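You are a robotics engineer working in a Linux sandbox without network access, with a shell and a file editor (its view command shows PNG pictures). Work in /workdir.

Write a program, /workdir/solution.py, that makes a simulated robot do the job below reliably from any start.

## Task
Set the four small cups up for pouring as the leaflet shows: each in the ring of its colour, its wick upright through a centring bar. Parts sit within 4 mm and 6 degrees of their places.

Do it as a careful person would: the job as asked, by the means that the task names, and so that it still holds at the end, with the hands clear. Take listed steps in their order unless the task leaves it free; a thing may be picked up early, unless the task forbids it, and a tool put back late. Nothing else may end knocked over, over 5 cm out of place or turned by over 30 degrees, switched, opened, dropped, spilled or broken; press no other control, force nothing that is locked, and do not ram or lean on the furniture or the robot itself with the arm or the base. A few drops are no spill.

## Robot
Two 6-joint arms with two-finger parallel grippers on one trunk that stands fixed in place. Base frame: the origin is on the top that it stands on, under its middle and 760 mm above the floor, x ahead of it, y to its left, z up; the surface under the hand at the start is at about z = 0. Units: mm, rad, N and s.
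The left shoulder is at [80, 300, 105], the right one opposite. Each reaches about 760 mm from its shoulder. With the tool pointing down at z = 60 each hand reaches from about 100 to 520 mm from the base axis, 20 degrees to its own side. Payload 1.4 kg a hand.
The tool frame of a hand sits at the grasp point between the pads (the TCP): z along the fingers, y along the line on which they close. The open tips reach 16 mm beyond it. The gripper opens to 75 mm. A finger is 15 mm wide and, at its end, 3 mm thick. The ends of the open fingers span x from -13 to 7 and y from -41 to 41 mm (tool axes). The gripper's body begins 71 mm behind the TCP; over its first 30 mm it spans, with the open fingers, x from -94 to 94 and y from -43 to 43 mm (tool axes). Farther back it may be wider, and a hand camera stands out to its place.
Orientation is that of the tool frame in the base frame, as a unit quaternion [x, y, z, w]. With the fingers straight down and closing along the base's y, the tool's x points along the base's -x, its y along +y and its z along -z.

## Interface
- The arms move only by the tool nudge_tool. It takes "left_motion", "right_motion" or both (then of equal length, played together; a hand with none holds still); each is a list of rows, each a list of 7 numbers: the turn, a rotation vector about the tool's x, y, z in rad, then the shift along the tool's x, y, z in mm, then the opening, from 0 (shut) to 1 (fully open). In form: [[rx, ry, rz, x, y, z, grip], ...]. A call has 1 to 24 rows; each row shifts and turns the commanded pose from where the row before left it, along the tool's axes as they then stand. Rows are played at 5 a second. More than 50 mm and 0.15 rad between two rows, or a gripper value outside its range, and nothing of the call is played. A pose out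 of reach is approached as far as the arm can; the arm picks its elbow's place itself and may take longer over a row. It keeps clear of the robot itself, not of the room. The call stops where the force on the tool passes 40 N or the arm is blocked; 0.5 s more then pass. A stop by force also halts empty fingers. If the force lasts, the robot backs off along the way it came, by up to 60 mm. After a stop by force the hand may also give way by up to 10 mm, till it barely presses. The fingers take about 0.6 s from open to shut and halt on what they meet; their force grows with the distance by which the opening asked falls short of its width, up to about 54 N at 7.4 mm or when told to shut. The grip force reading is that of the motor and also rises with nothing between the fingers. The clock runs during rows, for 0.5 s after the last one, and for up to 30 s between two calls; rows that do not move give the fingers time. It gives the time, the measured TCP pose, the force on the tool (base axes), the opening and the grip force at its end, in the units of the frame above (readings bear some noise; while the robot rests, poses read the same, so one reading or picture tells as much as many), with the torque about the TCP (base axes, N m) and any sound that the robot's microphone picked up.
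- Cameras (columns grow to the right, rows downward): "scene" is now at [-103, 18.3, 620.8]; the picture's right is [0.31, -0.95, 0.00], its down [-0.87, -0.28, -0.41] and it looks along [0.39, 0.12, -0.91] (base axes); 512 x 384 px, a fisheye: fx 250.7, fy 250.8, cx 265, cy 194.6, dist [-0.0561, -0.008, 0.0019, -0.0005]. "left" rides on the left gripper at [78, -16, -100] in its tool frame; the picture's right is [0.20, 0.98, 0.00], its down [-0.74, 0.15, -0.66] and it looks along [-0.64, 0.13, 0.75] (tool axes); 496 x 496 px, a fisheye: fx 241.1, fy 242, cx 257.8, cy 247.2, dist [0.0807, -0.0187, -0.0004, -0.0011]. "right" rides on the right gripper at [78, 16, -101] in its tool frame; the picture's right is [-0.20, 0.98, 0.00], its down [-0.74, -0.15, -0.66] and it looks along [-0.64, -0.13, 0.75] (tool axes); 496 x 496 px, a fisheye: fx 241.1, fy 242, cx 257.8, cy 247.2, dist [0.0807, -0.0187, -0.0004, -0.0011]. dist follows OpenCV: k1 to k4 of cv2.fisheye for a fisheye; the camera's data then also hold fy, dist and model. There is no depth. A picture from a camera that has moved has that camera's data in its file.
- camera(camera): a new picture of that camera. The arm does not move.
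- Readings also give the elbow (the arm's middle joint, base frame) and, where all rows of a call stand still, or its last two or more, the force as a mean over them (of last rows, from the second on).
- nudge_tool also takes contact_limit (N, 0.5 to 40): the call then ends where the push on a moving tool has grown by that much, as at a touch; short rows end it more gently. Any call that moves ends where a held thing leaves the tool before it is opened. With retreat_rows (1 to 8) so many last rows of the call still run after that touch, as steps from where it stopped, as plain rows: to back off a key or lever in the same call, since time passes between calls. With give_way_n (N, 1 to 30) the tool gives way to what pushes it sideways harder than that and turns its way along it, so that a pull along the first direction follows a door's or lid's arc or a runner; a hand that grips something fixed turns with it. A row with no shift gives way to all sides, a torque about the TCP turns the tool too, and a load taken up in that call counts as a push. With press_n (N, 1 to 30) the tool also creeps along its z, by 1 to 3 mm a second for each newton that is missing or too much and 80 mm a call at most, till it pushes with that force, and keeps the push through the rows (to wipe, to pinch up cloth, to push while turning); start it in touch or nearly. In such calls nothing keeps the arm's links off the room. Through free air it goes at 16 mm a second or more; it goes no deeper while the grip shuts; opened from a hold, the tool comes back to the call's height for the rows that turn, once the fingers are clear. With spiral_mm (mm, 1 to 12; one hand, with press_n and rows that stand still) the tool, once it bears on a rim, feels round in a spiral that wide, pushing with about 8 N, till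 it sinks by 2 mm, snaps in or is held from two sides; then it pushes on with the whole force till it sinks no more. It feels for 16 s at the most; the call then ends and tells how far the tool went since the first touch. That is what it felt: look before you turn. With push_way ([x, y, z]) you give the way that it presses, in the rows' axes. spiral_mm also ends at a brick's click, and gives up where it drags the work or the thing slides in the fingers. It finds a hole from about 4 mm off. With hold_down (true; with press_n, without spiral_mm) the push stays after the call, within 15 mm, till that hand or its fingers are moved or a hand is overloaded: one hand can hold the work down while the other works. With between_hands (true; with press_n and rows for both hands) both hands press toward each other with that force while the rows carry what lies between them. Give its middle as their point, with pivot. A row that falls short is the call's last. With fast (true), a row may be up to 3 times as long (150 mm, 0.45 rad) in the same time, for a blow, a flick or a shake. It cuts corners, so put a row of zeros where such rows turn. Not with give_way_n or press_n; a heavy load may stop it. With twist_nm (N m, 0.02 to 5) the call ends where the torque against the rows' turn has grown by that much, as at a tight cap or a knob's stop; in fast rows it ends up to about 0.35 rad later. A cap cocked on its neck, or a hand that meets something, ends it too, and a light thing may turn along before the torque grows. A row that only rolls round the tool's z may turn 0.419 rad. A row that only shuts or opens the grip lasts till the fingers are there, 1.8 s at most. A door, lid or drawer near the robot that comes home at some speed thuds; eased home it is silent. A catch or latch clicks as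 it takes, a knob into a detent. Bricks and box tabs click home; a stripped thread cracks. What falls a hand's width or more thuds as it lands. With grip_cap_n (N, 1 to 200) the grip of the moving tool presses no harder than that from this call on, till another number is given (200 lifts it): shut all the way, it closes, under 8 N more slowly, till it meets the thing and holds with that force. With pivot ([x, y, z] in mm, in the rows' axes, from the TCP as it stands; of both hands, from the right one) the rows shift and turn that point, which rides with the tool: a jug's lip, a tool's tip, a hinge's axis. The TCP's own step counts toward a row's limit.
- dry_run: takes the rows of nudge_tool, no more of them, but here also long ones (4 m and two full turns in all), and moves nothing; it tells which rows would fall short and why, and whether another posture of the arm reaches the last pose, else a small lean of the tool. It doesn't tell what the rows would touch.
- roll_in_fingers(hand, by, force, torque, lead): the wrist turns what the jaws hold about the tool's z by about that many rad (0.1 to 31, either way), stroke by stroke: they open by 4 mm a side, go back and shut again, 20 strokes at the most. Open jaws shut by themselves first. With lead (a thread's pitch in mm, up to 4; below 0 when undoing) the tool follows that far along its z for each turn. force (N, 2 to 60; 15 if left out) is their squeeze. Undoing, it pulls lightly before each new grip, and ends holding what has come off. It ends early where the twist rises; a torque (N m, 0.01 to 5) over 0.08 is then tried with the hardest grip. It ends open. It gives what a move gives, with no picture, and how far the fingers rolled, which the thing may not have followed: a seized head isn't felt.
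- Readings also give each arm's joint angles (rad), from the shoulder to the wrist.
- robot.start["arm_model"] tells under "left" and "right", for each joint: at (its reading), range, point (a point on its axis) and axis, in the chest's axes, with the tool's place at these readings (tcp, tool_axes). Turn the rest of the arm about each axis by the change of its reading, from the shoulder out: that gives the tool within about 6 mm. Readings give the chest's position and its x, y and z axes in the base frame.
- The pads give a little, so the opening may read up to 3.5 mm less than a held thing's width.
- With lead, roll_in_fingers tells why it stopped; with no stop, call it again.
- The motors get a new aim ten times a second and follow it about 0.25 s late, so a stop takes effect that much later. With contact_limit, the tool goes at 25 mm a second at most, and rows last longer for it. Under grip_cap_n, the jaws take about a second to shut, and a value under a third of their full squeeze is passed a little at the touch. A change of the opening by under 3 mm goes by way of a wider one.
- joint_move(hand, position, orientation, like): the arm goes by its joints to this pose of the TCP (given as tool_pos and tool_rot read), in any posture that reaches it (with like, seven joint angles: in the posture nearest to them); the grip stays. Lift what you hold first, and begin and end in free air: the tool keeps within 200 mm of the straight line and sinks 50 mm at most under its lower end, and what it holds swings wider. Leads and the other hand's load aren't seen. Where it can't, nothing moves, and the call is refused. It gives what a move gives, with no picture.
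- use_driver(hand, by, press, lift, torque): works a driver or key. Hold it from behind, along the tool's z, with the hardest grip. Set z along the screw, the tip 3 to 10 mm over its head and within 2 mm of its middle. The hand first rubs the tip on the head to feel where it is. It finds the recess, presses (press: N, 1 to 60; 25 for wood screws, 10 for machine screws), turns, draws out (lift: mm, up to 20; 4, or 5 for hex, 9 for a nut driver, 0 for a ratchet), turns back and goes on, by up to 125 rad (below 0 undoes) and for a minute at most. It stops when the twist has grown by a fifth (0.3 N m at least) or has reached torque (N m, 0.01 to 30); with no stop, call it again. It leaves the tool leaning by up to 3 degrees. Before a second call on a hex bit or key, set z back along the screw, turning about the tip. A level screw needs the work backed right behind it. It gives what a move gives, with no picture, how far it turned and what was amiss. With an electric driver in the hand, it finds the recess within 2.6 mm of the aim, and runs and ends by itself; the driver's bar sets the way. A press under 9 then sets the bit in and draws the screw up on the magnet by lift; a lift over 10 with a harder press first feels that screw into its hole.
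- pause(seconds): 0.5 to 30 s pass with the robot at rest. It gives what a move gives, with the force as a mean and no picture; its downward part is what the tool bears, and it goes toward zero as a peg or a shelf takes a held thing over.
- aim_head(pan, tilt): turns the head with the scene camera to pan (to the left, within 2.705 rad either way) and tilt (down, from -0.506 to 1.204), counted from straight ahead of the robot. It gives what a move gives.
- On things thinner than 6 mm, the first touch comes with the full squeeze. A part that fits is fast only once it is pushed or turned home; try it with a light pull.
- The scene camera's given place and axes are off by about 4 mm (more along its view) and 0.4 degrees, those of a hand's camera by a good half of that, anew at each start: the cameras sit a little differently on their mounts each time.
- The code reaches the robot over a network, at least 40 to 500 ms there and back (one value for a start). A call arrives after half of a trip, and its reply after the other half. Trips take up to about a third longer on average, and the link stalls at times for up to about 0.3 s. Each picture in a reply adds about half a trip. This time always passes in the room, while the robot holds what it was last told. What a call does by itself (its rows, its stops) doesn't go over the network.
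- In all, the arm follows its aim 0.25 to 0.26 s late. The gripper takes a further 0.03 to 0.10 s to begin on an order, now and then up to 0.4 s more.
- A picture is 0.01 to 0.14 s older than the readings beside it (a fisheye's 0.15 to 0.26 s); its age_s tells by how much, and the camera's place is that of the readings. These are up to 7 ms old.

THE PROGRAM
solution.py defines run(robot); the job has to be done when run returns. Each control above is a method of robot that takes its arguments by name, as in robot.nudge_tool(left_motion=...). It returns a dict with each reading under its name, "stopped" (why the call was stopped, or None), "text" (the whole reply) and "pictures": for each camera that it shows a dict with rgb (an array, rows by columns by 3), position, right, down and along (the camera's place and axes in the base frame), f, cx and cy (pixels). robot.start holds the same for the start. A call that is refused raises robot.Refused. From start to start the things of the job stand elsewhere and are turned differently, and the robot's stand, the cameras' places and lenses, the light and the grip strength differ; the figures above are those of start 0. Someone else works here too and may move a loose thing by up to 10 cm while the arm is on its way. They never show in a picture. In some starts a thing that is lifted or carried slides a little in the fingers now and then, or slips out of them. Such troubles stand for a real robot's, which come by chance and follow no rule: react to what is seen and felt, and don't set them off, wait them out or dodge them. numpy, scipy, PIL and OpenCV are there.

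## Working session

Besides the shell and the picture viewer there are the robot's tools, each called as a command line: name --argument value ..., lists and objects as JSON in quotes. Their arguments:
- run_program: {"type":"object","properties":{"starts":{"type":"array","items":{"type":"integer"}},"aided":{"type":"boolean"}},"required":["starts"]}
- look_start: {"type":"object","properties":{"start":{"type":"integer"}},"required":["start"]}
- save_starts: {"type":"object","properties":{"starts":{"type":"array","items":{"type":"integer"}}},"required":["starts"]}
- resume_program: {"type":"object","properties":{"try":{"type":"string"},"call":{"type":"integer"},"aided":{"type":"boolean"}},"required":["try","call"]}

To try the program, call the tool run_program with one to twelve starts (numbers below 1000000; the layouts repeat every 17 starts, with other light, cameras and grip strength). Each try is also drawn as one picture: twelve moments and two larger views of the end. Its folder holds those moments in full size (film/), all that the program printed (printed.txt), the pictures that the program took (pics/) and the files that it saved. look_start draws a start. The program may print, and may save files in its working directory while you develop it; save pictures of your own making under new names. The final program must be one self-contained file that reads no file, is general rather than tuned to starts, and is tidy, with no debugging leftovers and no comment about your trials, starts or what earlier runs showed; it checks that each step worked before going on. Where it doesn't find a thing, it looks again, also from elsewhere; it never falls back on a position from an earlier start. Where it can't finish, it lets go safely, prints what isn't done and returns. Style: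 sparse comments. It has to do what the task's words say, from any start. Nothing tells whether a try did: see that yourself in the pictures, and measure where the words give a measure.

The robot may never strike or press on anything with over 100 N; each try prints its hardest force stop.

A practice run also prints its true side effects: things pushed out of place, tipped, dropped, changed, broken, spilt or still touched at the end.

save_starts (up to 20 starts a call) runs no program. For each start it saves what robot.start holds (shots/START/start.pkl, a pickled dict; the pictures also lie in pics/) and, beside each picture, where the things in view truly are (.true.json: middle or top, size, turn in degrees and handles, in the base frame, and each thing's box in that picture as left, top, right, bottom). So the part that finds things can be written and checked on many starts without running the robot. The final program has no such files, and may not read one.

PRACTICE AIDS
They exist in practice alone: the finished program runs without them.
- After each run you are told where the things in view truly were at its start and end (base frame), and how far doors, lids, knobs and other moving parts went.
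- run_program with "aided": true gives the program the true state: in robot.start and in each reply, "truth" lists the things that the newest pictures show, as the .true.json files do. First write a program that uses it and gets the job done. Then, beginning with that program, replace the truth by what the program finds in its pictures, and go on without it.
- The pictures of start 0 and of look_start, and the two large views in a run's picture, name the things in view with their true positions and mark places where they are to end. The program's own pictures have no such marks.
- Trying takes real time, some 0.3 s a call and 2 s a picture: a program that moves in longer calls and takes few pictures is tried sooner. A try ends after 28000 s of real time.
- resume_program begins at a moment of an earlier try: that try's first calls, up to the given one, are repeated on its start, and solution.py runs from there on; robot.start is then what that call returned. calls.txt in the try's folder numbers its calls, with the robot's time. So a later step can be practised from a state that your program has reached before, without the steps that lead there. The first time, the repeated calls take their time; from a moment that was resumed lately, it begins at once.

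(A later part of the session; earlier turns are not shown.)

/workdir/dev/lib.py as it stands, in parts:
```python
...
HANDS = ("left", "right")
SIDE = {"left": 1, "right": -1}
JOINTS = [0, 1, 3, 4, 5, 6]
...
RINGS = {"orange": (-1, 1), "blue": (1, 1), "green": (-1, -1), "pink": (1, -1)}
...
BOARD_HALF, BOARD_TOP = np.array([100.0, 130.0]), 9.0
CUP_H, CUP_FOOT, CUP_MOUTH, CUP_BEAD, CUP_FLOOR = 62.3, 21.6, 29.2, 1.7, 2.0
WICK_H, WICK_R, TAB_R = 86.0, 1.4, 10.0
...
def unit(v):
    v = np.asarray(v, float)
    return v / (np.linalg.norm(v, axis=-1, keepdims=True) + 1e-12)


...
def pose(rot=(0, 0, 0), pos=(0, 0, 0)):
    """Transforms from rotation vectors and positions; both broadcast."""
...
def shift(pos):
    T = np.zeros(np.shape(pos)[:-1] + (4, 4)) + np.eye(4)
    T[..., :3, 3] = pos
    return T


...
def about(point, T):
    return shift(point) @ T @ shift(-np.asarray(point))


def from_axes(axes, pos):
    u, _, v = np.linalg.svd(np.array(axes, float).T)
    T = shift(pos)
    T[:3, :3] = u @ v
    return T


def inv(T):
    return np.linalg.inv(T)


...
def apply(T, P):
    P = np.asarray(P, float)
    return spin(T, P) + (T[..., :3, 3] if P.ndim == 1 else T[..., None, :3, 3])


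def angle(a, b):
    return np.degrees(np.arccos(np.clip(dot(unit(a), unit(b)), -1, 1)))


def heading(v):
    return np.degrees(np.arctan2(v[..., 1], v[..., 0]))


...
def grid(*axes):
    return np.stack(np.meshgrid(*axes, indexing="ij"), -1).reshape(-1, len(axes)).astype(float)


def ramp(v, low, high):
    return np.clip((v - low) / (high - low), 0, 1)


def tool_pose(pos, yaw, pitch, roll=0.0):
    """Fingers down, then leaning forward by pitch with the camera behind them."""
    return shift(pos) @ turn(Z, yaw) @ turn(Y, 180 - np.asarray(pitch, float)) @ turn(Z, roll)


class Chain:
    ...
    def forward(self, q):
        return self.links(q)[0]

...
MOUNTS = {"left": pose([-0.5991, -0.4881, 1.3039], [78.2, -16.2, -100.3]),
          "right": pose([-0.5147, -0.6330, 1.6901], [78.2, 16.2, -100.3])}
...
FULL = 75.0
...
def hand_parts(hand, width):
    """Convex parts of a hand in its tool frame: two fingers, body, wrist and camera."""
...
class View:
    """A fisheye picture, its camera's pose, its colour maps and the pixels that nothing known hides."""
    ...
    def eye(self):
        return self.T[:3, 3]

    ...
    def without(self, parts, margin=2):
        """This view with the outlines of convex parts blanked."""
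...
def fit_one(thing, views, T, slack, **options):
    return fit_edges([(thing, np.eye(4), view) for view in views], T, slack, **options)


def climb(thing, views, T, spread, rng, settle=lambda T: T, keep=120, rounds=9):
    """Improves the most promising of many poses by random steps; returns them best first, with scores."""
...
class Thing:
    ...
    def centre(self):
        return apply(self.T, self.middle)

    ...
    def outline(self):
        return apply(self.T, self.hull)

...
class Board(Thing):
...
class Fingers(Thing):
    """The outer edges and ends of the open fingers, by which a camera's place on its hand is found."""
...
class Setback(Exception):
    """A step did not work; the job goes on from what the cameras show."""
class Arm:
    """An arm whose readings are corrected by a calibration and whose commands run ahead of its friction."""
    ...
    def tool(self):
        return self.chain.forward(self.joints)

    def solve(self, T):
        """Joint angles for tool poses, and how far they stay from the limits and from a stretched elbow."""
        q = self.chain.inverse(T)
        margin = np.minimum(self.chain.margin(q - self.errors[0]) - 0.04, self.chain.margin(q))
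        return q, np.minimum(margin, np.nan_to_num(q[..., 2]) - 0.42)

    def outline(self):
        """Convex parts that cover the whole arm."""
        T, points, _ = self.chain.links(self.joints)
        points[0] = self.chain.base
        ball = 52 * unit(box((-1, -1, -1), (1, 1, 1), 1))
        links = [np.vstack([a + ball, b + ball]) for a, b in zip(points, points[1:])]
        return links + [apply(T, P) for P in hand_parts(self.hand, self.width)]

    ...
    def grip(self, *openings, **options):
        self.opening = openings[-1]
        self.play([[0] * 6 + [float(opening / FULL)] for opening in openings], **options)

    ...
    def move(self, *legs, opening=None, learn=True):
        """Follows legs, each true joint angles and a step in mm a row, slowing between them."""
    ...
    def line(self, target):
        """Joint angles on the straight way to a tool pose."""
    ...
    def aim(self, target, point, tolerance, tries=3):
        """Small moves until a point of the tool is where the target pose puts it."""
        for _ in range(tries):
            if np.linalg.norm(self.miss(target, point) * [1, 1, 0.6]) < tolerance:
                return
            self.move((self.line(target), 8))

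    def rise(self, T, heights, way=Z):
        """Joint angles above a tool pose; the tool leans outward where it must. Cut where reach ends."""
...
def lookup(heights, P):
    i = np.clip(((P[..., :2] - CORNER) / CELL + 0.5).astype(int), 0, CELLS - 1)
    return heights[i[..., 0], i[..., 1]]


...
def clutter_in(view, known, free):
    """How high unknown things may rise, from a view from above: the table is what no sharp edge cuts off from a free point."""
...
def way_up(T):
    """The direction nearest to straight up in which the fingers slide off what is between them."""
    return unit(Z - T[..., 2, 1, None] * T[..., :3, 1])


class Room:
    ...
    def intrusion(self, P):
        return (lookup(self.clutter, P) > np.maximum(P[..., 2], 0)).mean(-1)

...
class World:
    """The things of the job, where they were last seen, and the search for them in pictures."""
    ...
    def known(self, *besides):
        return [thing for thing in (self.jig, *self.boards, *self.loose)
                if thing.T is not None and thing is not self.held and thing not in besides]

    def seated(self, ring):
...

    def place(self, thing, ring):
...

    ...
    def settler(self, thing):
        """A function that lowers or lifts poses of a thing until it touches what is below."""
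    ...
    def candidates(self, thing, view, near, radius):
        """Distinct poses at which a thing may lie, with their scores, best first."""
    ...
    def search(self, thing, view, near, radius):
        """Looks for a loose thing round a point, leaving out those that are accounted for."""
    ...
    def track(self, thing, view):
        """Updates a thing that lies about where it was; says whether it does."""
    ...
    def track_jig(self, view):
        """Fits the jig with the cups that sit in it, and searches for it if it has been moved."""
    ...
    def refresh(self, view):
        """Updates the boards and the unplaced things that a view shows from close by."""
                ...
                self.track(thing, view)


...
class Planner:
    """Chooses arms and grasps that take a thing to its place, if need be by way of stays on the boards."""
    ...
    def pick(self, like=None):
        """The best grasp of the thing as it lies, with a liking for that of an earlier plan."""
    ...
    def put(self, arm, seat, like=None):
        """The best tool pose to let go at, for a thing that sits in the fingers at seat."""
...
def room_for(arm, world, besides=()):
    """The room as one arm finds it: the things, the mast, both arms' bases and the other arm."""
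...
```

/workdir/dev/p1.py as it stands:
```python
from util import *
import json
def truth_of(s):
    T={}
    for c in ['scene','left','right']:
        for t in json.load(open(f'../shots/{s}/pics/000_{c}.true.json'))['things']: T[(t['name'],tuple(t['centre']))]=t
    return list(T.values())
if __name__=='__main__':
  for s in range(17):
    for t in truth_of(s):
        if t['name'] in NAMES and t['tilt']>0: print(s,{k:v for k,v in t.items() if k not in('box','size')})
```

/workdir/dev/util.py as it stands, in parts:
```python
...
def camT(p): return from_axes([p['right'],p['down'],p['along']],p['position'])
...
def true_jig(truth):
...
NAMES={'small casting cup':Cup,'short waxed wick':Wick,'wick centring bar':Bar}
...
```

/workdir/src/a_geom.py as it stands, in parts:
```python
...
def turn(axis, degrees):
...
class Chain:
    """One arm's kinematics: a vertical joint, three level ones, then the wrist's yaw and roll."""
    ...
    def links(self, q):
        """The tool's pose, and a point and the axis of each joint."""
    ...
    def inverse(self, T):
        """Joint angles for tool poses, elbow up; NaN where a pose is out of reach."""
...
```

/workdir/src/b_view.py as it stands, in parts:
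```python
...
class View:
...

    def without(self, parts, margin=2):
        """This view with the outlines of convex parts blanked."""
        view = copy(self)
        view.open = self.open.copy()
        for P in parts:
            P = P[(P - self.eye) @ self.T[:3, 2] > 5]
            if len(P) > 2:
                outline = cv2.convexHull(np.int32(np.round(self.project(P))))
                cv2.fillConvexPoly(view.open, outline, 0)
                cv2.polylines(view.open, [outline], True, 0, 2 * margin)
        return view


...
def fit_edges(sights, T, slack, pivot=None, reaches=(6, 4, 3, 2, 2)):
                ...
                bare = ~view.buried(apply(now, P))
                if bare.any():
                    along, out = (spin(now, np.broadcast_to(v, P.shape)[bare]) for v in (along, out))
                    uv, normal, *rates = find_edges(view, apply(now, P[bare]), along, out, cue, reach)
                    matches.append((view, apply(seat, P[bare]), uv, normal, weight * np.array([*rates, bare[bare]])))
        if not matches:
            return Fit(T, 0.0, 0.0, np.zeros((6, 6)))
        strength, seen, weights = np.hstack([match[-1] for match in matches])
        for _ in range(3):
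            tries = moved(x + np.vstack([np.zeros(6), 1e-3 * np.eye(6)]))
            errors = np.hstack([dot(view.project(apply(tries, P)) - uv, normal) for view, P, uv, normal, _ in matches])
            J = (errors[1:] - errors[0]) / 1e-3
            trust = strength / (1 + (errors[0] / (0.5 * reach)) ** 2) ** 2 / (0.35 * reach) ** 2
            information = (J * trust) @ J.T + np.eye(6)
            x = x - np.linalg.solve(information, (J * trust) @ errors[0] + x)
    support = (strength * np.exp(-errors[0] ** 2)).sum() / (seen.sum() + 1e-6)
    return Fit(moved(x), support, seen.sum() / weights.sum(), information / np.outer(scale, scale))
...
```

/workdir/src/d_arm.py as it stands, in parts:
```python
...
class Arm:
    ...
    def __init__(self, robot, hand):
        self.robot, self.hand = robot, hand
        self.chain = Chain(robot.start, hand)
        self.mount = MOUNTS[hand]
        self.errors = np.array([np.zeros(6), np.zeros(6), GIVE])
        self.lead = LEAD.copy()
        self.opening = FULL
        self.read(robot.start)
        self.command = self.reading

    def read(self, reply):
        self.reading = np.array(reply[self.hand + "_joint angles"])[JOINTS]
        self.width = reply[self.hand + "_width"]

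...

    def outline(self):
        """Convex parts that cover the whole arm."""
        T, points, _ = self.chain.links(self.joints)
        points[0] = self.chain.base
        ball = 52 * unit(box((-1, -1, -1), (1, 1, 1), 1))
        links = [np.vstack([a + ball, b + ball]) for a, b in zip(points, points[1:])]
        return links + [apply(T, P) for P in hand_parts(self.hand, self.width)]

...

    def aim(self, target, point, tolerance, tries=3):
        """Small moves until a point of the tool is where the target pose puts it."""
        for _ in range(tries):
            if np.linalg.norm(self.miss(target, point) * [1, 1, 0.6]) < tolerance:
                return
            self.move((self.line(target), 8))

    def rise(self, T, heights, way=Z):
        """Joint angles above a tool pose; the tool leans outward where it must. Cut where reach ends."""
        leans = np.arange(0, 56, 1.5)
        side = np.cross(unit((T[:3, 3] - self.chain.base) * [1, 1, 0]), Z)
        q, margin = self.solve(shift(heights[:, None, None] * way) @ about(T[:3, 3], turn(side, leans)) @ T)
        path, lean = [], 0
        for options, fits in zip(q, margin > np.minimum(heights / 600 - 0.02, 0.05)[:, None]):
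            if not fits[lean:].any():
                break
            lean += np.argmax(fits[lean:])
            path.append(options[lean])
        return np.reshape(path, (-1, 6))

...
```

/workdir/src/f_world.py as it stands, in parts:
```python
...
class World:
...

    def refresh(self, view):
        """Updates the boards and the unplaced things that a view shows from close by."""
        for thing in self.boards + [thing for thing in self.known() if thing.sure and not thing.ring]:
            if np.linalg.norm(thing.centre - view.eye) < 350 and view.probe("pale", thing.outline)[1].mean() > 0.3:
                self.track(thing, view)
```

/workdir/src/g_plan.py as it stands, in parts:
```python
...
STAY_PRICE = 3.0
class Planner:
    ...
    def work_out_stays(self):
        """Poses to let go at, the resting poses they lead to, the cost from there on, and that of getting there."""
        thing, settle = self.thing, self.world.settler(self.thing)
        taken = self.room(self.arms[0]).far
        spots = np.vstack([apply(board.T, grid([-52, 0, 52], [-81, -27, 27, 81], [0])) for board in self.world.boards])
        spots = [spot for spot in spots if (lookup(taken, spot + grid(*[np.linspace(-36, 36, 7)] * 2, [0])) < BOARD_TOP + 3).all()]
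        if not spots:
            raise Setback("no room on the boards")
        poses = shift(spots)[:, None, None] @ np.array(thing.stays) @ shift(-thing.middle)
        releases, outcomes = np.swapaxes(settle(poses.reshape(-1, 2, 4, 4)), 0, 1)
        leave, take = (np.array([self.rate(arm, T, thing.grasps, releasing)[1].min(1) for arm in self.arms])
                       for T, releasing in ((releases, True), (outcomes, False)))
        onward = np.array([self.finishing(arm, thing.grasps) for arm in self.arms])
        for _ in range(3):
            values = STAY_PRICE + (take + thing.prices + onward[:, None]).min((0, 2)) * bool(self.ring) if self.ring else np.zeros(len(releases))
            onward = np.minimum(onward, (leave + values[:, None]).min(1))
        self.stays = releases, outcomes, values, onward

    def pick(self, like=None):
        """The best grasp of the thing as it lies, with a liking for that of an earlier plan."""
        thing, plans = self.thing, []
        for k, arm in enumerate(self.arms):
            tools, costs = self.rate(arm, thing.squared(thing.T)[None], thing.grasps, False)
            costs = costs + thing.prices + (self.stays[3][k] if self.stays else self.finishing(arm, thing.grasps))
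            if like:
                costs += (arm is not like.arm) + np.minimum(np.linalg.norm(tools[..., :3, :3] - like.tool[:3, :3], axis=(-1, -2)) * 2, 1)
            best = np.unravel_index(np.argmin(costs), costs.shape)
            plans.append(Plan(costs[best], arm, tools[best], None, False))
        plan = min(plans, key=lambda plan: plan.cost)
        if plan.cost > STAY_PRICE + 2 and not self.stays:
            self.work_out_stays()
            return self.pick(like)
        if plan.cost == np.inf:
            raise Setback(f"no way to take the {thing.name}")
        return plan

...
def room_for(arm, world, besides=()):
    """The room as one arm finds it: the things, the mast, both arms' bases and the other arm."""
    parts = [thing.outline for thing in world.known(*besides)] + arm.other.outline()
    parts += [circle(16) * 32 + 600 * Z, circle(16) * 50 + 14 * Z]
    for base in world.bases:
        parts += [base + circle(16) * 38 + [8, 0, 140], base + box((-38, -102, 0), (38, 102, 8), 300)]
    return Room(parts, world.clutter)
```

```bash
cd /workdir && cat > src/h_job.py <<'E'
# ---------------------------------------------------------------- the job

AHEAD = np.array([250.0, 0, 0])
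HIGH, CRUISE = 50, 110


def apart(A, B):
    """How far two poses differ, in mm at the hand's size."""
    return np.linalg.norm((A - B)[:3] * [60, 60, 60, 1])


class Job:
    def __init__(self, robot):
        self.robot = robot
        self.arms = left, right = [Arm(robot, hand) for hand in HANDS]
        left.other, right.other = right, left
        self.world = World([arm.chain.base for arm in self.arms])
        self.head_error = np.eye(4)
        self.busy = left
        self.planner = self.seat = None

    # ------------------------------------------------------------ moving

    def travel(self, arm, target, height=0, opening=None):
        """Takes the hand up, across and down to a height above a tool pose, as low as is safe."""
        if arm is not self.busy:
            self.park()
            self.busy = arm
        held = self.world.held
        down = arm.rise(target, np.r_[np.linspace(0, height, 6), height + np.arange(10, 240, 10)])
        if not len(down):
            raise Setback(f"out of the {arm.hand} arm's reach")
        down = down[min(5, len(down) - 1):]
        now, goal = arm.tool, arm.chain.forward(down[0])
        if apart(shift((now - goal)[2, 3] * Z) @ goal, now) < 25:
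            return arm.move((arm.line(goal), 18), opening=opening)
        up = np.vstack([arm.joints, arm.rise(now, np.arange(10, 240, 10))])
        room = room_for(arm, self.world)
        points = np.vstack(hand_parts(arm.hand, opening or arm.width))[::2]
        if held:
            points = np.vstack([points, apply(self.seat, held.hull)])
        t, routes = np.linspace(0, 1, 25)[:, None], []
        for level in np.arange(min(now[2, 3], goal[2, 3]), 290, 10):
            i, j = (int(np.clip((level - T[2, 3]) / 10, 0, len(q) - 1)) for T, q in ((now, up), (goal, down)))
            for tuck in (0, 0.4, 0.8):
                across = up[i] + t * (down[j] - up[i])
                across[:, 1:] += tuck * np.sin(np.pi * t) * (arm.home - across)[:, 1:]
                P = apply(arm.chain.forward(across), points)
                lack = (np.maximum(lookup(room.far, P) + 16, 0 if held else CRUISE) - P[..., 2]).max()
                clash = (lookup(room.near, P) - P[..., 2]).max() > 0
                cost = (i + j) / 10 + 2 * tuck + 0.3 * np.clip(lack, 0, 40) + 100 * room.intrusion(P).mean()
                routes.append((clash, cost, i, j, across))
        clash, _, i, j, across = min(routes, key=lambda route: route[:2])
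        if clash:
            raise Setback(f"no free way for the {arm.hand} arm")
        speed = 30 if held else 42
        legs = [(up[1:i + 1], 25)] * (i > 0) + [(across, speed)] + [(down[j::-1], 22)] * (j > 0)
        arm.move(*legs, opening=opening)

    def park(self):
        home = self.busy.chain.forward(self.busy.home)
        if apart(self.busy.tool, home) > 40:
            self.travel(self.busy, home, opening=FULL)

    def withdraw(self, arm, height, more=0):
        """Draws the hand off what is between the fingers, then lifts it some more."""
        T = arm.tool
        off = arm.rise(T, np.linspace(0, height, 7)[1:], way_up(T))
        if len(off):
            further = arm.rise(arm.chain.forward(off[-1]), np.arange(10, more + 1, 10)) if more else []
            arm.move((off, 11), *[(further, 22)] * (len(further) > 0))

    def approach(self, plan, lift, look, replan, opening=None):
        """Hovers high and then low over a planned pose, planning anew after each look, until the plan is steady."""
        height = HIGH
        for _ in range(7):
            self.travel(plan.arm, plan.tool, lift(plan) + height, opening)
            look(plan)
            before, plan = plan, replan(plan)
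            steady = plan.arm is before.arm and apart(plan.tool, before.tool) < (20 if height else 8)
            if steady and not height:
                return plan
            height = 0 if apart(plan.tool, before.tool) < 20 else HIGH
        raise Setback("the hand found no steady aim")

    # ------------------------------------------------------------ looking

    def overview(self):
        picture = self.robot.camera(camera="scene")["pictures"]["scene"]
        T = from_axes([picture[axis] for axis in ("right", "down", "along")], picture["position"])
        return View(picture, self.head_error @ T).without([P for arm in self.arms for P in arm.outline()])

    def viewpoints(self, arm, targets, farthest):
        """Joint angles of safe poses from which the hand's camera sees the targets."""
        rng, count = self.world.rng, len(targets)
        yaw, pitch, roll = rng.uniform([-70, -5, -60], [70, 60, 60], (count, 3)).T
        sight = arm.mount[:3, 3] + rng.uniform(210, farthest, (count, 1)) * unit([-0.2, 0, 1])
        tools = tool_pose(targets, heading(targets - arm.chain.base) + yaw, pitch, roll) @ shift(-sight)
        q, margin = arm.solve(tools)
        q, tools = q[margin > 0.1], tools[margin > 0.1]
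        room, P = room_for(arm, self.world), apply(tools, np.vstack(hand_parts(arm.hand, FULL))[::2])
        safe = (P[..., 2] > np.maximum(lookup(room.far, P) + 30, CRUISE + 15)).all(1) & (room.intrusion(P) == 0)
        return q[safe & (np.linalg.norm((tools[:, :3, 3] - arm.chain.base)[:, :2], axis=1) > 190)]

    def survey(self):
        """Finds the jig, the boards, the cups and the clutter from above."""
        world = self.world
        for arm in self.arms:
            up = arm.rise(arm.tool, np.linspace(10, 90, 9))
            arm.move((up, 20), (arm.home, 42))
        for pan, tilt in ((0, 1.0), (0.35, 1.15), (-0.35, 0.9)):
            self.robot.aim_head(pan=pan, tilt=tilt)
            view = self.overview()
            for T, score in world.candidates(world.jig, view, AHEAD, 450)[:1]:
                if score > 0.3:
                    world.jig.T = fit_one(world.jig, [view], T, np.array([8, 8, 0.5, 0.2, 0.2, 4])).T
            if world.jig.T is not None:
                break
        else:
            raise Setback("the jig is nowhere to be seen")
        for board in (Board(), Board()):
            rest = view.without([thing.outline for thing in world.known()])
            for T, score in world.candidates(board, rest, AHEAD, 520)[:1]:
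                board.T = fit_one(board, [rest], T, np.array([8, 8, 0.5, 0.2, 0.2, 3])).T
                world.boards += [board] * bool(score > 0.25)
        for cup in world.cups:
            world.search(cup, view.without([world.jig.outline]), AHEAD, 700)
        world.clutter = clutter_in(view, [thing.outline for thing in world.known()], world.jig.centre)

    def calibrate(self):
        """Shows the jig to each hand's camera in unlike postures, and from that corrects the arms' readings."""
        world, shots = self.world, []
        for arm in self.arms:
            options = self.viewpoints(arm, np.tile(world.jig.centre, (2500, 1)), 400)
            if not len(options):
                raise Setback(f"the {arm.hand} hand has no view of the jig")
            chosen = [options[np.argmin(np.abs(options - np.median(options, 0)).sum(1))]]
            views, shots = [], shots + [[]]
            while len(shots[-1]) < 7 and len(views) < 12:
                self.travel(arm, arm.chain.forward(chosen[-1]))
                whole, view = arm.look()
                views.append(whole.seen_from(MOUNTS[arm.hand]))
                x = world.rng.normal(size=(3000, 6)) * [22, 22, 10, 2, 2, 4]
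                T = about(world.jig.centre, pose(np.radians(x[:, 3:]), x[:, :3])) @ world.jig.T
                T = climb(world.jig, [view], T, np.array([5, 5, 5, 2, 2, 2]), world.rng, keep=20)[0][0]
                fit = fit_one(world.jig, [view], T, np.array([30, 30, 30, 10, 10, 10]))
                if fit.support > 0.45 and fit.seen > 0.45:
                    frame = np.kron(np.eye(2), fit.T[:3, :3])
                    whiten = whitening(frame.T @ fit.information @ frame, view.eye - fit.T[:3, 3], fit.T)
                    shots[-1].append((arm.reading, arm.command, inv(view.T) @ fit.T, whiten))
                unlike = np.linalg.norm((options[:, None] - chosen) * [1, 1.3, 1.3, 1.3, 1, 0.5], axis=-1)
                chosen.append(options[np.argmax(unlike.min(1))])
            if len(shots[-1]) < 3:
                raise Setback(f"the {arm.hand} hand's camera does not find the jig")
            fit = fit_one(Fingers(), views, np.eye(4), np.array([2, 2, 2, 0.01, 0.01, 0.01]), reaches=(10, 10, 8, 6, 4, 3, 2, 2))
            if fit.support > 0.4:
                arm.mount = inv(fit.T) @ arm.mount
        self.head_error = calibrate(self.arms, shots, world.jig.T) @ inv(world.jig.T)
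        for thing in world.known():
            thing.T = self.head_error @ thing.T

    def likely_place(self, thing):
        """Where a thing was last seen; else the board where its like stand, or the one that the cups leave free."""
        world = self.world
        if thing.T is not None:
            return thing.centre
        cups = np.mean([cup.centre for cup in world.cups if cup.sure] or [AHEAD], 0)
        boards = sorted((board.centre for board in world.boards), key=lambda at: np.linalg.norm(at - cups)) or [AHEAD]
        return boards[0 if thing in world.cups else -1]

    def explore(self, wanted, looks=10):
        """Looks for things with the hands' cameras, each time where most is left to be seen."""
        world = self.world
        points = grid(np.arange(-20, 561, 40), np.arange(-680, 681, 40), [20])
        unseen = 1 - 0.9 * (lookup(world.clutter, points) > 100)
        for _ in range(looks):
            missing = [thing for thing in wanted if not thing.sure]
            if not missing:
                return
            interest = unseen * sum(np.exp(-np.linalg.norm(points - self.likely_place(thing), axis=1) / 100) for thing in missing)
            options = []
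            for arm in self.arms:
                for q in self.viewpoints(arm, world.rng.choice(points, 700, p=interest / interest.sum()), 320):
                    c = apply(inv(arm.chain.forward(q)), points) - arm.mount[:3, 3]
                    sight = (ramp(-np.linalg.norm(c, axis=1), -480, -270) * (np.abs(c[:, 1]) < 0.9 * c[:, 2])
                             * (np.abs(c[:, 0] + 0.17 * c[:, 2]) < 0.3 * c[:, 2]))
                    options.append((sight @ interest * (1 if arm is self.busy else 0.8), arm, q, sight))
            _, arm, q, sight = max(options, key=lambda option: option[0])
            unseen = unseen * (1 - 0.9 * sight)
            self.travel(arm, arm.chain.forward(q), opening=FULL)
            view = arm.look()[1]
            world.refresh(view)
            absent = set()
            for thing in missing:
                if thing.seed not in absent and not world.search(thing, view, view.eye, 450):
                    absent.add(thing.seed)

    def find(self, thing, view):
        """Updates a thing from a close view, searching round about if it is not where it was."""
        world = self.world
        if not world.track(thing, view):
            thing.sure = False
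            if not world.search(thing, view, thing.centre, 140):
                raise Setback(f"the {thing.name} is not where it was")

    def feel(self, arm, whole):
        """Updates how the held thing sits in the fingers."""
        world, thing = self.world, self.world.held
        view = whole.seen_from(arm.mount).without(hand_parts(arm.hand, arm.width)[:4], 1)
        slack = np.array([2.5, 0.7, 2.5, 1.5, 3, 1.5])
        fit = fit_one(thing, [view], self.seat, slack, pivot=8 * Z)
        if fit.support < thing.least_support:
            x = world.rng.normal(size=(4000, 6)) * [8, 1, 8, 2, 25, 2]
            T = about(4 * Z, pose(np.radians(x[:, 3:]), x[:, :3])) @ self.seat
            T = climb(thing, [view], T, np.array([2, 0.5, 2, 1, 5, 1]), world.rng, keep=20)[0]
            fit = max([fit] + [fit_one(thing, [view], guess, 2 * slack, pivot=8 * Z) for guess in T[:12:3]], key=lambda fit: fit.support)
        if fit.support < 0.8 * thing.least_support:
            raise Setback(f"the {thing.name} is not to be seen in the fingers")
        self.seat = fit.T

    def is_placed(self, thing, ring):
        miss = inv(self.world.place(thing, ring)) @ thing.T
        turned = thing in self.world.bars and abs(miss[1, 0]) > np.sin(np.radians(4))
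        return np.abs(apply(miss, thing.middle) - thing.middle).max() < 2.5 and angle(miss[:3, 2], Z) < 4 and not turned

    # ------------------------------------------------------------ handling

    def fetch(self, planner, plan):
        """Takes a thing and lifts it."""
        world, thing = self.world, planner.thing

        def lift(plan):
            return max(thing.outline[:, 2].max() - plan.tool[2, 3] + 26, 28)

        def look(plan):
            view = plan.arm.look()[1]
            self.find(thing, view)
            world.refresh(view, thing)

        plan = self.approach(plan, lift, look, planner.pick, FULL)
        arm, way = plan.arm, way_up(plan.tool)
        over = arm.chain.forward(arm.rise(plan.tool, np.linspace(0, lift(plan), 6), way)[-1])
        arm.move((arm.line(over), 10), opening=thing.opening)
        arm.aim(over, 8 * Z, 1.5)
        arm.move((arm.rise(plan.tool, np.linspace(0, lift(plan), 6), way)[::-1], 9), learn=False)
        arm.aim(plan.tool, 8 * Z, 1.3, learn=False)
        thing.ring = None
        arm.grip(0, 0, grip_cap_n=thing.force)
        if not thing.widths[0] <= arm.width <= thing.widths[1]:
            arm.grip(thing.opening)
            raise Setback(f"the fingers missed the {thing.name}")
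        self.seat = inv(arm.tool) @ thing.T
        self.seat = shift(-apply(self.seat, apply(inv(thing.T) @ plan.tool, 8 * Z))[1] * Y) @ self.seat
        world.held, self.planner = thing, planner
        self.withdraw(arm, lift(plan) if thing.outline[:, 2].min() < BOARD_TOP + 3 else 30)

    def deliver(self):
        """Takes the held thing to its ring or to a stay, lets go and checks how it ended."""
        world, arm, planner, thing = self.world, self.busy, self.planner, self.world.held
        wicks = [other for other in world.seated(planner.ring) if other in world.wicks and planner.ring and thing in world.bars]

        def lift(plan):
            return thing.hover if plan.final else 28

        def look(plan):
            whole, view = arm.look()
            self.feel(arm, whole)
            view = view.without([apply(arm.tool @ self.seat, thing.hull)], 3)
            if plan.final and not world.track_jig(view):
                raise Setback("the jig is not where it was")
            for wick in wicks * plan.final:
                world.track(wick, view)
            world.refresh(view)

        self.feel(arm, arm.look()[0])
        plan = self.approach(planner.put(arm, self.seat), lift, look, lambda like: planner.put(arm, self.seat, like))
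        foot = self.seat[:3, 3]
        aside = np.zeros(3)
        for wick in wicks * plan.final:
            aside = (apply(wick.T, WICK_H * Z) - plan.outcome[:3, 3]) * [1, 1, 0]
        heights = np.linspace(0, lift(plan), 9)
        path = arm.rise(plan.tool, heights, way_up(plan.tool) if not plan.final else Z, foot, aside * ramp(heights, -4, 14)[:, None])
        arm.aim(arm.chain.forward(path[-1]), foot, 1.0)
        arm.move((path[::-1], 7), learn=False)
        arm.aim(arm.chain.forward(path[0]), foot, 1.2, learn=False)
        arm.grip(thing.opening, thing.opening)
        thing.T, world.held = plan.outcome, None
        self.withdraw(arm, max(thing.outline[:, 2].max() - arm.tool[2, 3] + 26, 28), 30)
        arm.grip(FULL)
        view = arm.look()[1]
        if plan.final:
            world.track_jig(view)
        self.find(thing, view)
        if plan.final and self.is_placed(thing, planner.ring):
            thing.ring = planner.ring

    def recover(self):
        """Frees the busy hand after a setback; what it can't deliver it sets down."""
        arm, thing = self.busy, self.world.held
        if thing:
            thing.T, thing.tries = arm.tool @ self.seat, thing.tries + 1
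            if arm.width >= thing.widths[0] and not arm.lost_grip and thing.tries % 3:
                return self.withdraw(arm, 25)
            drop = (thing.T - self.world.settler(thing)(thing.T))[2, 3]
            if arm.width >= thing.widths[0] and not arm.lost_grip and drop > 2:
                arm.move((arm.line(shift(-drop * Z) @ arm.tool), 8), learn=False)
            thing.T, thing.sure, self.world.held = shift(-drop * Z) @ thing.T, False, None
            arm.grip(thing.opening, thing.opening)
        self.withdraw(arm, 40)

    # ------------------------------------------------------------ order of work

    def next_moves(self):
        """The things to move next with their rings, best first; no ring means: out of the way."""
        world = self.world
        for k, stage in enumerate(world.stages):
            free = [thing for thing in stage if not thing.ring]
            rings = [ring for ring in RINGS if not any(thing.ring == ring for thing in stage)]
            if not rings:
                continue
            self.explore(free)
            free, moves = [thing for thing in free if thing.sure], []
            for ring in rings:
                at = apply(world.jig.T, world.jig.rings[ring])
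                blocking = {thing for thing in world.known() if thing.sure and (
                    any(thing in later for later in world.stages[k + 1:]) if thing.ring == ring else
                    not thing.ring and np.linalg.norm((thing.outline - at)[:, :2], axis=1).min() < CUP_MOUTH)}
                far = np.linalg.norm(at - np.mean([thing.centre for thing in free] or [at], 0))
                moves += [((thing.tries // 3, not blocking, -far, np.linalg.norm(thing.centre - at)), thing, ring)
                          for thing in free if blocking <= {thing} and getattr(thing, "colour", ring) == ring]
                moves += [((thing.tries // 3, 2, -thing.centre[2], 0), thing, None) for thing in blocking]
            if not moves:
                raise Setback("not found: " + ", ".join(thing.name for thing in stage if not thing.sure))
            return [move[1:] for move in sorted(moves, key=lambda move: move[0])]
        return []

    def step(self):
        """Does the next move; says whether there was one."""
        if not self.world.held:
            moves = self.next_moves()
            if not moves:
                return False
            for thing, ring in moves:
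                planner = Planner(self.world, self.arms, thing, ring)
                plan = planner.pick()
                if plan.cost < np.inf:
                    break
            else:
                raise Setback("no way to take the " + moves[0][0].name)
            thing.tries += 1
            self.fetch(planner, plan)
        self.deliver()
        return True

    def work(self):
        self.survey()
        self.calibrate()
        self.explore(self.world.loose)
        setbacks = 0
        for _ in range(60):
            try:
                if not self.step():
                    return
            except Setback as setback:
                print(setback)
                setbacks += 1
                self.recover()
                if setbacks > 12:
                    return


def run(robot):
    job = Job(robot)
    try:
        job.work()
        job.park()
    except (Setback, robot.Refused) as setback:
        print(setback)
    undone = [thing.name for thing in job.world.loose if not thing.ring]
    print("not in place: " + ", ".join(undone) if undone else "all cups, wicks and bars are in place")
E
grep -n "whiten" -r dev/*.py | grep -v lib.py | head; cat dev/u9.py
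```

```text
from util import *
from scipy.optimize import minimize
D=[]
for run in ('006_start1','006_start16'):
    L=pickle.load(open(f'../runs/{run}/log.pkl','rb')); F=pickle.load(open(f'fit_{run}.pkl','rb'));TJ=true_jig(L['start']['truth'])
    for e,f in zip([e for e in L['rec'] if e['p'] is not None],F):
        if f.seen<.7: continue
        v=handview(e['p'],e['r'],e['h']); v.T=TJ@inv(f.T)@v.T
        for t in L['start']['truth']:
            if t['tilt']!=0 or 'cup' not in t['name'] or 'board' in t['name']: continue
            c=np.array(t['centre'])
            if np.linalg.norm(c-v.eye)>360: continue
            th=Cup(max(RINGS,key=lambda col:Cup(col).score(v,shift(c-31*Z)[None])[0]));T0=shift([*c[:2],t['foot_top_z'][0]])
            g=fit_edges(th,[v],T0,np.array([5,5,.05,.05,.05,5]))
            if g.seen>.7 and g.support>.35: D.append((v,th,g.T))
print(len(D))
def setp(p):
    lib.CUP_FOOT,lib.CUP_MOUTH,lib.CUP_BEAD,lib.CUP_H=p;Cup.taper=(p[1]-p[0])/p[3]
def cost(p):
    setp(p); return -np.mean([fit_edges(th,[v],T,np.array([3,3,.3,.05,.05,5]),reaches=(3,2,2)).support for v,th,T in D[::2]])
r=minimize(cost,[21.5,29,1.5,62],method='Nelder-Mead',options=dict(initial_simplex=np.array([21.5,29,1.5,62])+np.vstack([np.zeros(4),np.eye(4)*.6]),maxfev=70));print(r.x,r.fun)
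setp(r.x)
mont([crop(v,th,fit_edges(th,[v],T,np.array([3,3,.3,.05,.05,5]),reaches=(3,2,2)).T) for v,th,T in D[::3]][:12],6,'m.png')
```

```bash
cd /workdir && python - <<'E'
def sub(p,*pairs):
    s=open(p).read()
    for a,b in pairs:
        assert a in s,(p,a)
        s=s.replace(a,b)
    open(p,'w').write(s)
sub('src/b_view.py',('''    def without(self''','''    def seen_from(self, T):
        view = copy(self)
        view.T = T
        return view

    def without(self'''))
sub('src/d_arm.py',
('''        self.command = self.reading

    def read''','''        self.command = self.reading
        self.home = self.chain.inverse(tool_pose(self.chain.base + [20, 250 * SIDE[hand], 215], 85 * SIDE[hand], 20))
        self.other = None

    def read'''),
('''    def outline(self):
        """Convex parts that cover the whole arm."""
        T, points, _ = self.chain.links(self.joints)''','''    def outline(self, q):
        """Convex parts that cover the whole arm."""
        T, points, _ = self.chain.links(q)'''),
('''    def aim(self, target, point, tolerance, tries=3):''','''    def aim(self, target, point, tolerance, learn=True):'''),
('for _ in range(tries):','for _ in range(3):'),
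('self.move((self.line(target), 8))','self.move((self.line(target), 8), learn=learn)'),
('''    def rise(self, T, heights, way=Z):
        """Joint angles above a tool pose; the tool leans outward where it must. Cut where reach ends."""''',
'''    def rise(self, T, heights, way=Z, point=np.zeros(3), aside=0):
        """Joint angles above a tool pose, as far as the arm reaches; where it must, the tool leans out about a point."""'''),
('''q, margin = self.solve(shift(heights[:, None, None] * way) @ about(T[:3, 3], turn(side, leans)) @ T)''',
'''q, margin = self.solve(shift(heights[:, None] * way + aside)[:, None] @ about(apply(T, point), turn(side, leans)) @ T)'''),
('''def calibrate(''','''def whitening(fit, eye):
    """Weighs a pose's error, taken in its own frame, by the spread of its fit and the sway of the camera."""
    axes = np.kron(np.eye(2), fit.T[:3, :3])
    sway = 0.0025 * np.vstack([np.cross(np.eye(3), fit.T[:3, 3] - eye).T, np.eye(3)])
    spread = 2 * inv(fit.information) + sway @ sway.T + np.diag([0.3] * 3 + [0] * 3)
    return np.linalg.cholesky(inv(axes.T @ spread @ axes)).T


def calibrate('''))
sub('src/g_plan.py',
('arm.other.outline()','arm.other.outline(arm.other.home)'),
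('''        if plan.cost == np.inf:
            raise Setback(f"no way to take the {thing.name}")
''',''),
('''        if plan.cost == np.inf:
            raise Setback(f"no way to put the {self.thing.name} down")
''',''),
('''            values = STAY_PRICE + (take + thing.prices + onward[:, None]).min((0, 2)) * bool(self.ring) if self.ring else np.zeros(len(releases))
''','''            values = STAY_PRICE + (take + thing.prices + (onward[:, None] if self.ring else 0)).min((0, 2))
'''))
sub('src/f_world.py',
('def refresh(self, view):','def refresh(self, view, *besides):'),
('for thing in self.known() if thing.sure and not thing.ring]','for thing in self.known(*besides) if thing.sure and not thing.ring]'))
sub('src/h_job.py',
('arm.outline()','arm.outline(arm.joints)'),
('''                    frame = np.kron(np.eye(2), fit.T[:3, :3])
                    whiten = whitening(frame.T @ fit.information @ frame, view.eye - fit.T[:3, 3], fit.T)
                    shots[-1].append((arm.reading, arm.command, inv(view.T) @ fit.T, whiten))
''','''                    shots[-1].append((arm.reading, arm.command, inv(view.T) @ fit.T, whitening(fit, view.eye)))
'''),
('''        for _ in range(7):
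            self.travel(''','''        for _ in range(7):
            if plan.cost == np.inf:
                break
            self.travel('''),
('''            steady = plan.arm is before.arm and apart(plan.tool, before.tool) < (20 if height else 8)
            if steady and not height:
                return plan
            height = 0 if apart(plan.tool, before.tool) < 20 else HIGH
        raise Setback("the hand found no steady aim")''','''            change = apart(plan.tool, before.tool) if plan.cost < np.inf and plan.arm is before.arm else np.inf
            if change < 8 and not height:
                return plan
            height = 0 if change < 25 else HIGH
        raise Setback("the hand finds no way in")'''),
('"""Updates how the held thing sits in the fingers."""','"""Updates how the held thing sits in the fingers; says whether it is there."""'),
('''        if fit.support < 0.8 * thing.least_support:
            raise Setback(f"the {thing.name} is not to be seen in the fingers")
        self.seat = fit.T
''','''        there = fit.support > 0.7 * thing.least_support and arm.width >= thing.widths[0]
        if there:
            self.seat = fit.T
        return there
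'''),
('''            self.feel(arm, whole)
''','''            if not self.feel(arm, whole):
                raise Setback(f"the {thing.name} has left the fingers")
'''),
('''        self.feel(arm, arm.look()[0])
        plan =''','''        if not self.feel(arm, arm.look()[0]):
            raise Setback(f"the {thing.name} is not in the fingers")
        plan ='''),
('''            thing.T, thing.tries = arm.tool @ self.seat, thing.tries + 1
            if arm.width >= thing.widths[0] and not arm.lost_grip and thing.tries % 3:
''','''            there = self.feel(arm, arm.look()[0])
            thing.T, thing.tries = arm.tool @ self.seat, thing.tries + 1
            if there and thing.tries % 3:
'''),
('if arm.width >= thing.widths[0] and not arm.lost_grip and drop > 2:','if there and drop > 2:'))
E
./build.sh
cat > dev/mock.py <<'E'
from util import *
from p1 import truth_of
import os
lib.LEAD*=0; lib.GIVE*=0
class Robot:
    class Refused(Exception): pass
    def __init__(s,n):
        s.start=pickle.load(open(f'../shots/{n}/start.pkl','rb')); s.state=dict(s.start); s.K={h:Chain(s.start,h) for h in HANDS}
        s.T={h:s.K[h].forward(np.array(s.start[h+'_joint angles'])[JOINTS]) for h in HANDS}; s.t=0; s.calls=0; s.pics=0; s.w=5
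    def nudge_tool(s,left_motion=None,right_motion=None,**k):
        h='left' if left_motion else 'right'; rows=left_motion or right_motion; s.calls+=1; s.t+=len(rows)*.2+.8
        assert len(rows)<=24
        for r in rows:
            assert np.linalg.norm(r[:3])<=.15 and np.linalg.norm(r[3:6])<=50 and 0<=r[6]<=1
            s.T[h]=s.T[h]@pose(r[:3],r[3:6]); q=s.K[h].inverse(s.T[h])
            if s.K[h].margin(q)<-.01: print('   LIMIT',h,q)
        s.state[h+'_joint angles']=np.insert(q,2,0); s.state[h+'_width']=max(r[6]*75,s.w); s.state['stopped']=None
        return dict(s.state)
    def aim_head(s,**k): pass
    def camera(s,camera): s.pics+=1; return s.start
def truth_all(n):
    L=truth_of(n); f=f'../runs/007_start{n}/log.pkl'; scene=None
    if os.path.exists(f):
        D=pickle.load(open(f,'rb')); seen={(t['name'],tuple(t['centre'])) for t in L}
        for e in D['log']:
            for t in e.get('truth') or []:
                if not any(t['name']==u['name'] and np.linalg.norm(np.subtract(t['centre'],u['centre']))<8 for u in L): L.append(t)
        e=[e for e in D['log'] if e['tag']=='scene'][1]
        scene=View(e['p'],camT(e['p'])).without([P for h in HANDS for P in Arm(type('R',(),dict(start=D['start'])),h).outline(e['qs'][h])])
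    return L,scene
def survey(s):
    W=s.world; L,scene=truth_all(N)
    for arm in s.arms: arm.move((arm.rise(arm.tool,np.linspace(10,90,9)),20),(arm.home,42))
    W.jig.T=true_jig(L)
    B=[t for t in L if 'board' in t['name']]
    wk=[t for t in L if 'waxed' in t['name']]
    y=wk[0]['centre'][1]
    B=[shift([*t['centre'][:2],9])@turn(Z,t['yaw']+90) for t in B]
    for c in (y+58,y+565):
        if not any(abs(T[1,3]-c)<100 for T in B): B.append(shift([310,c,9]))
    for T in B: b=Board(); b.T=T; W.boards.append(b)
    if scene is not None:
        for cup in W.cups: W.search0(cup,scene.without([W.jig.outline]),AHEAD,700)
    cups=[t for t in L if NAMES.get(t['name']) is Cup]; rest=[]
    for t in cups:
        m=[c for c in W.cups if c.sure and np.linalg.norm(c.centre-t['centre'])<25]
        if m: m[0].T=shift(t['centre']-m[0].centre)@m[0].T
        else: rest.append(t)
    for c,t in zip([c for c in W.cups if not c.sure],rest): c.T=shift(t['centre'])@turn(Y,t['tilt'])@shift(-c.middle); c.sure=True
    for k,w in enumerate(W.wicks): w.T=shift([*wk[k]['centre'][:2],9] if k<len(wk) else [220+60*k,y,9]); w.sure=True
    for b,t in zip(W.bars,[t for t in L if 'bar' in t['name'] and 'board' not in t['name']]):
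        c=[shift(t['centre'])@turn(Z,t['yaw'])@turn(a,t['tilt'])@shift(-5.5*Z) for a in ((X,) if t['tilt']>80 else (Y,-Y))]
        c=[(abs((W.settler(b)(T)-T)[2,3]),T) for T in c]; b.T=min(c,key=lambda x:x[0])[1]; b.sure=True
    for t in W.loose:
        if t.T is None: print('missing',t.name); t.T=shift([300,y+100,9]); t.sure=True
    if scene is not None: W.clutter=clutter_in(scene,[t.outline for t in W.known()],W.jig.centre)
def calibrate_(s):
    for a in s.arms:
        q=s.viewpoints(a,np.tile(s.world.jig.centre,(2500,1)),400); print(' viewpoints',a.hand,len(q),np.ptp(q,axis=0))
        for k in range(3): s.travel(a,a.chain.forward(q[k]))
World.search0=World.search
Job.survey=survey; Job.calibrate=calibrate_; Job.feel=lambda *a:True
World.track=World.track_jig=World.refresh=lambda *a:True
class V:
    def without(s,*a): return s
Arm.look=lambda s:(s.robot.camera(s.hand),V())[1:]*2
f0,d0,a0=Job.fetch,Job.deliver,Job.approach
def desc(a,T):
    q,m=a.solve(T); r=T[:3,3]-a.chain.base
    return f'{a.hand[0]} {T[:3,3].round()} r{np.hypot(*r[:2]):.0f} lean{angle(T[:3,2],-Z):.0f} j6 {np.degrees(q[4]):.0f} j7 {np.degrees(q[5]):.0f} m{m:.2f}'
def fetch(s,planner,plan):
    t=planner.thing; s.robot.w={Cup:57,Wick:2,Bar:15}[type(t)]
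    print(f' {t.name[:6]:6}->{str(planner.ring)[:2]} tilt{angle(t.T[:3,2],Z):3.0f} c{plan.cost:4.1f}',desc(plan.arm,plan.tool),end=' => '); f0(s,planner,plan)
def approach(s,*a):
    p=a0(s,*a)
    if s.world.held: print('FINAL' if p.final else f'stay tilt{angle(p.outcome[:3,2],Z):.0f}',f'c{p.cost:.1f}',desc(p.arm,p.tool))
    return p
Job.fetch=fetch; Job.approach=approach
if __name__=='__main__':
    for N in map(int,sys.argv[1:]):
        print('==',N); r=Robot(N); t=time.time(); run(r); print(f'sim {r.t:.0f}s calls {r.calls} pics {r.pics} cpu {time.time()-t:.0f}')
E
cd dev; python mock.py 0
```

```text
== 0
 viewpoints left 371 [1.65 1.12 0.9  0.57 1.66 3.75]
 viewpoints right 574 [1.69 1.65 1.66 1.   1.85 3.72]
 pink c->pi tilt 55 c 6.5 l [487. 356.  42.] r431 lean35 j6 75 j7 -22 m1.09 => stay tilt83 c5.4 l [326. 417.  36.] r291 lean7 j6 84 j7 -64 m0.58
 pink c->pi tilt 83 c 2.1 l [327. 416.  38.] r291 lean31 j6 113 j7 -46 m0.24 => FINAL c1.4 l [207.  48.  52.] r291 lean52 j6 88 j7 -1 m0.29
 blue c->bl tilt  0 c 0.1 l [204. 379.  56.] r164 lean0 j6 90 j7 -3 m0.44 => FINAL c0.1 l [300.  47.  54.] r348 lean0 j6 90 j7 0 m0.34
 green ->gr tilt  0 c 0.2 l [319. 265.  56.] r261 lean0 j6 90 j7 -1 m0.45 => FINAL c0.1 l [208. 143.  54.] r216 lean0 j6 90 j7 -12 m0.47
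 orange->or tilt  5 c 0.4 l [197. 282.  56.] r138 lean7 j6 94 j7 3 m0.36 => FINAL c0.2 l [301. 139.  54.] r290 lean8 j6 87 j7 27 m0.31
 wick  ->gr tilt  0 c 0.8 r [ 219. -198.   90.] r189 lean20 j6 91 j7 3 m0.54 => FINAL c0.6 r [210. 140.  90.] r465 lean20 j6 89 j7 -3 m0.47
 wick  ->or tilt  0 c 1.0 r [ 279. -199.   90.] r241 lean25 j6 88 j7 -5 m0.70 => FINAL c0.7 r [303. 138.  90.] r501 lean25 j6 91 j7 2 m0.53
 wick  ->pi tilt  0 c 0.6 r [ 341. -198.   90.] r299 lean10 j6 91 j7 5 m0.47 => FINAL c0.5 r [208.  47.  90.] r378 lean10 j6 89 j7 -7 m0.38
 wick  ->bl tilt  0 c 0.6 r [ 400. -198.   90.] r355 lean15 j6 90 j7 2 m0.54 => FINAL c0.5 r [302.  45.  90.] r422 lean15 j6 89 j7 -4 m0.43
 bar   ->gr tilt  0 c 0.5 l [416.  64.  18.] r427 lean0 j6 90 j7 -78 m0.37 => FINAL c0.2 l [210. 129.  84.] r227 lean0 j6 90 j7 -36 m0.34
 bar   ->or tilt  0 c 0.6 l [351. -70.  28.] r470 lean10 j6 98 j7 51 m0.30 => FINAL c0.3 l [304. 129.  85.] r298 lean10 j6 82 j7 -53 m0.42
 bar   ->pi tilt  0 c 0.8 r [ 205. -114.   28.] r236 lean10 j6 92 j7 10 m0.73 => FINAL c0.1 r [208.  57.  85.] r387 lean10 j6 86 j7 -20 m0.38
 bar   ->bl tilt  0 c 0.5 r [ 425. -127.   29.] r404 lean15 j6 82 j7 -32 m0.65 => FINAL c0.3 r [302.  55.  86.] r430 lean15 j6 82 j7 -32 m0.38
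all cups, wicks and bars are in place
sim 467s calls 184 pics 78 cpu 27
```

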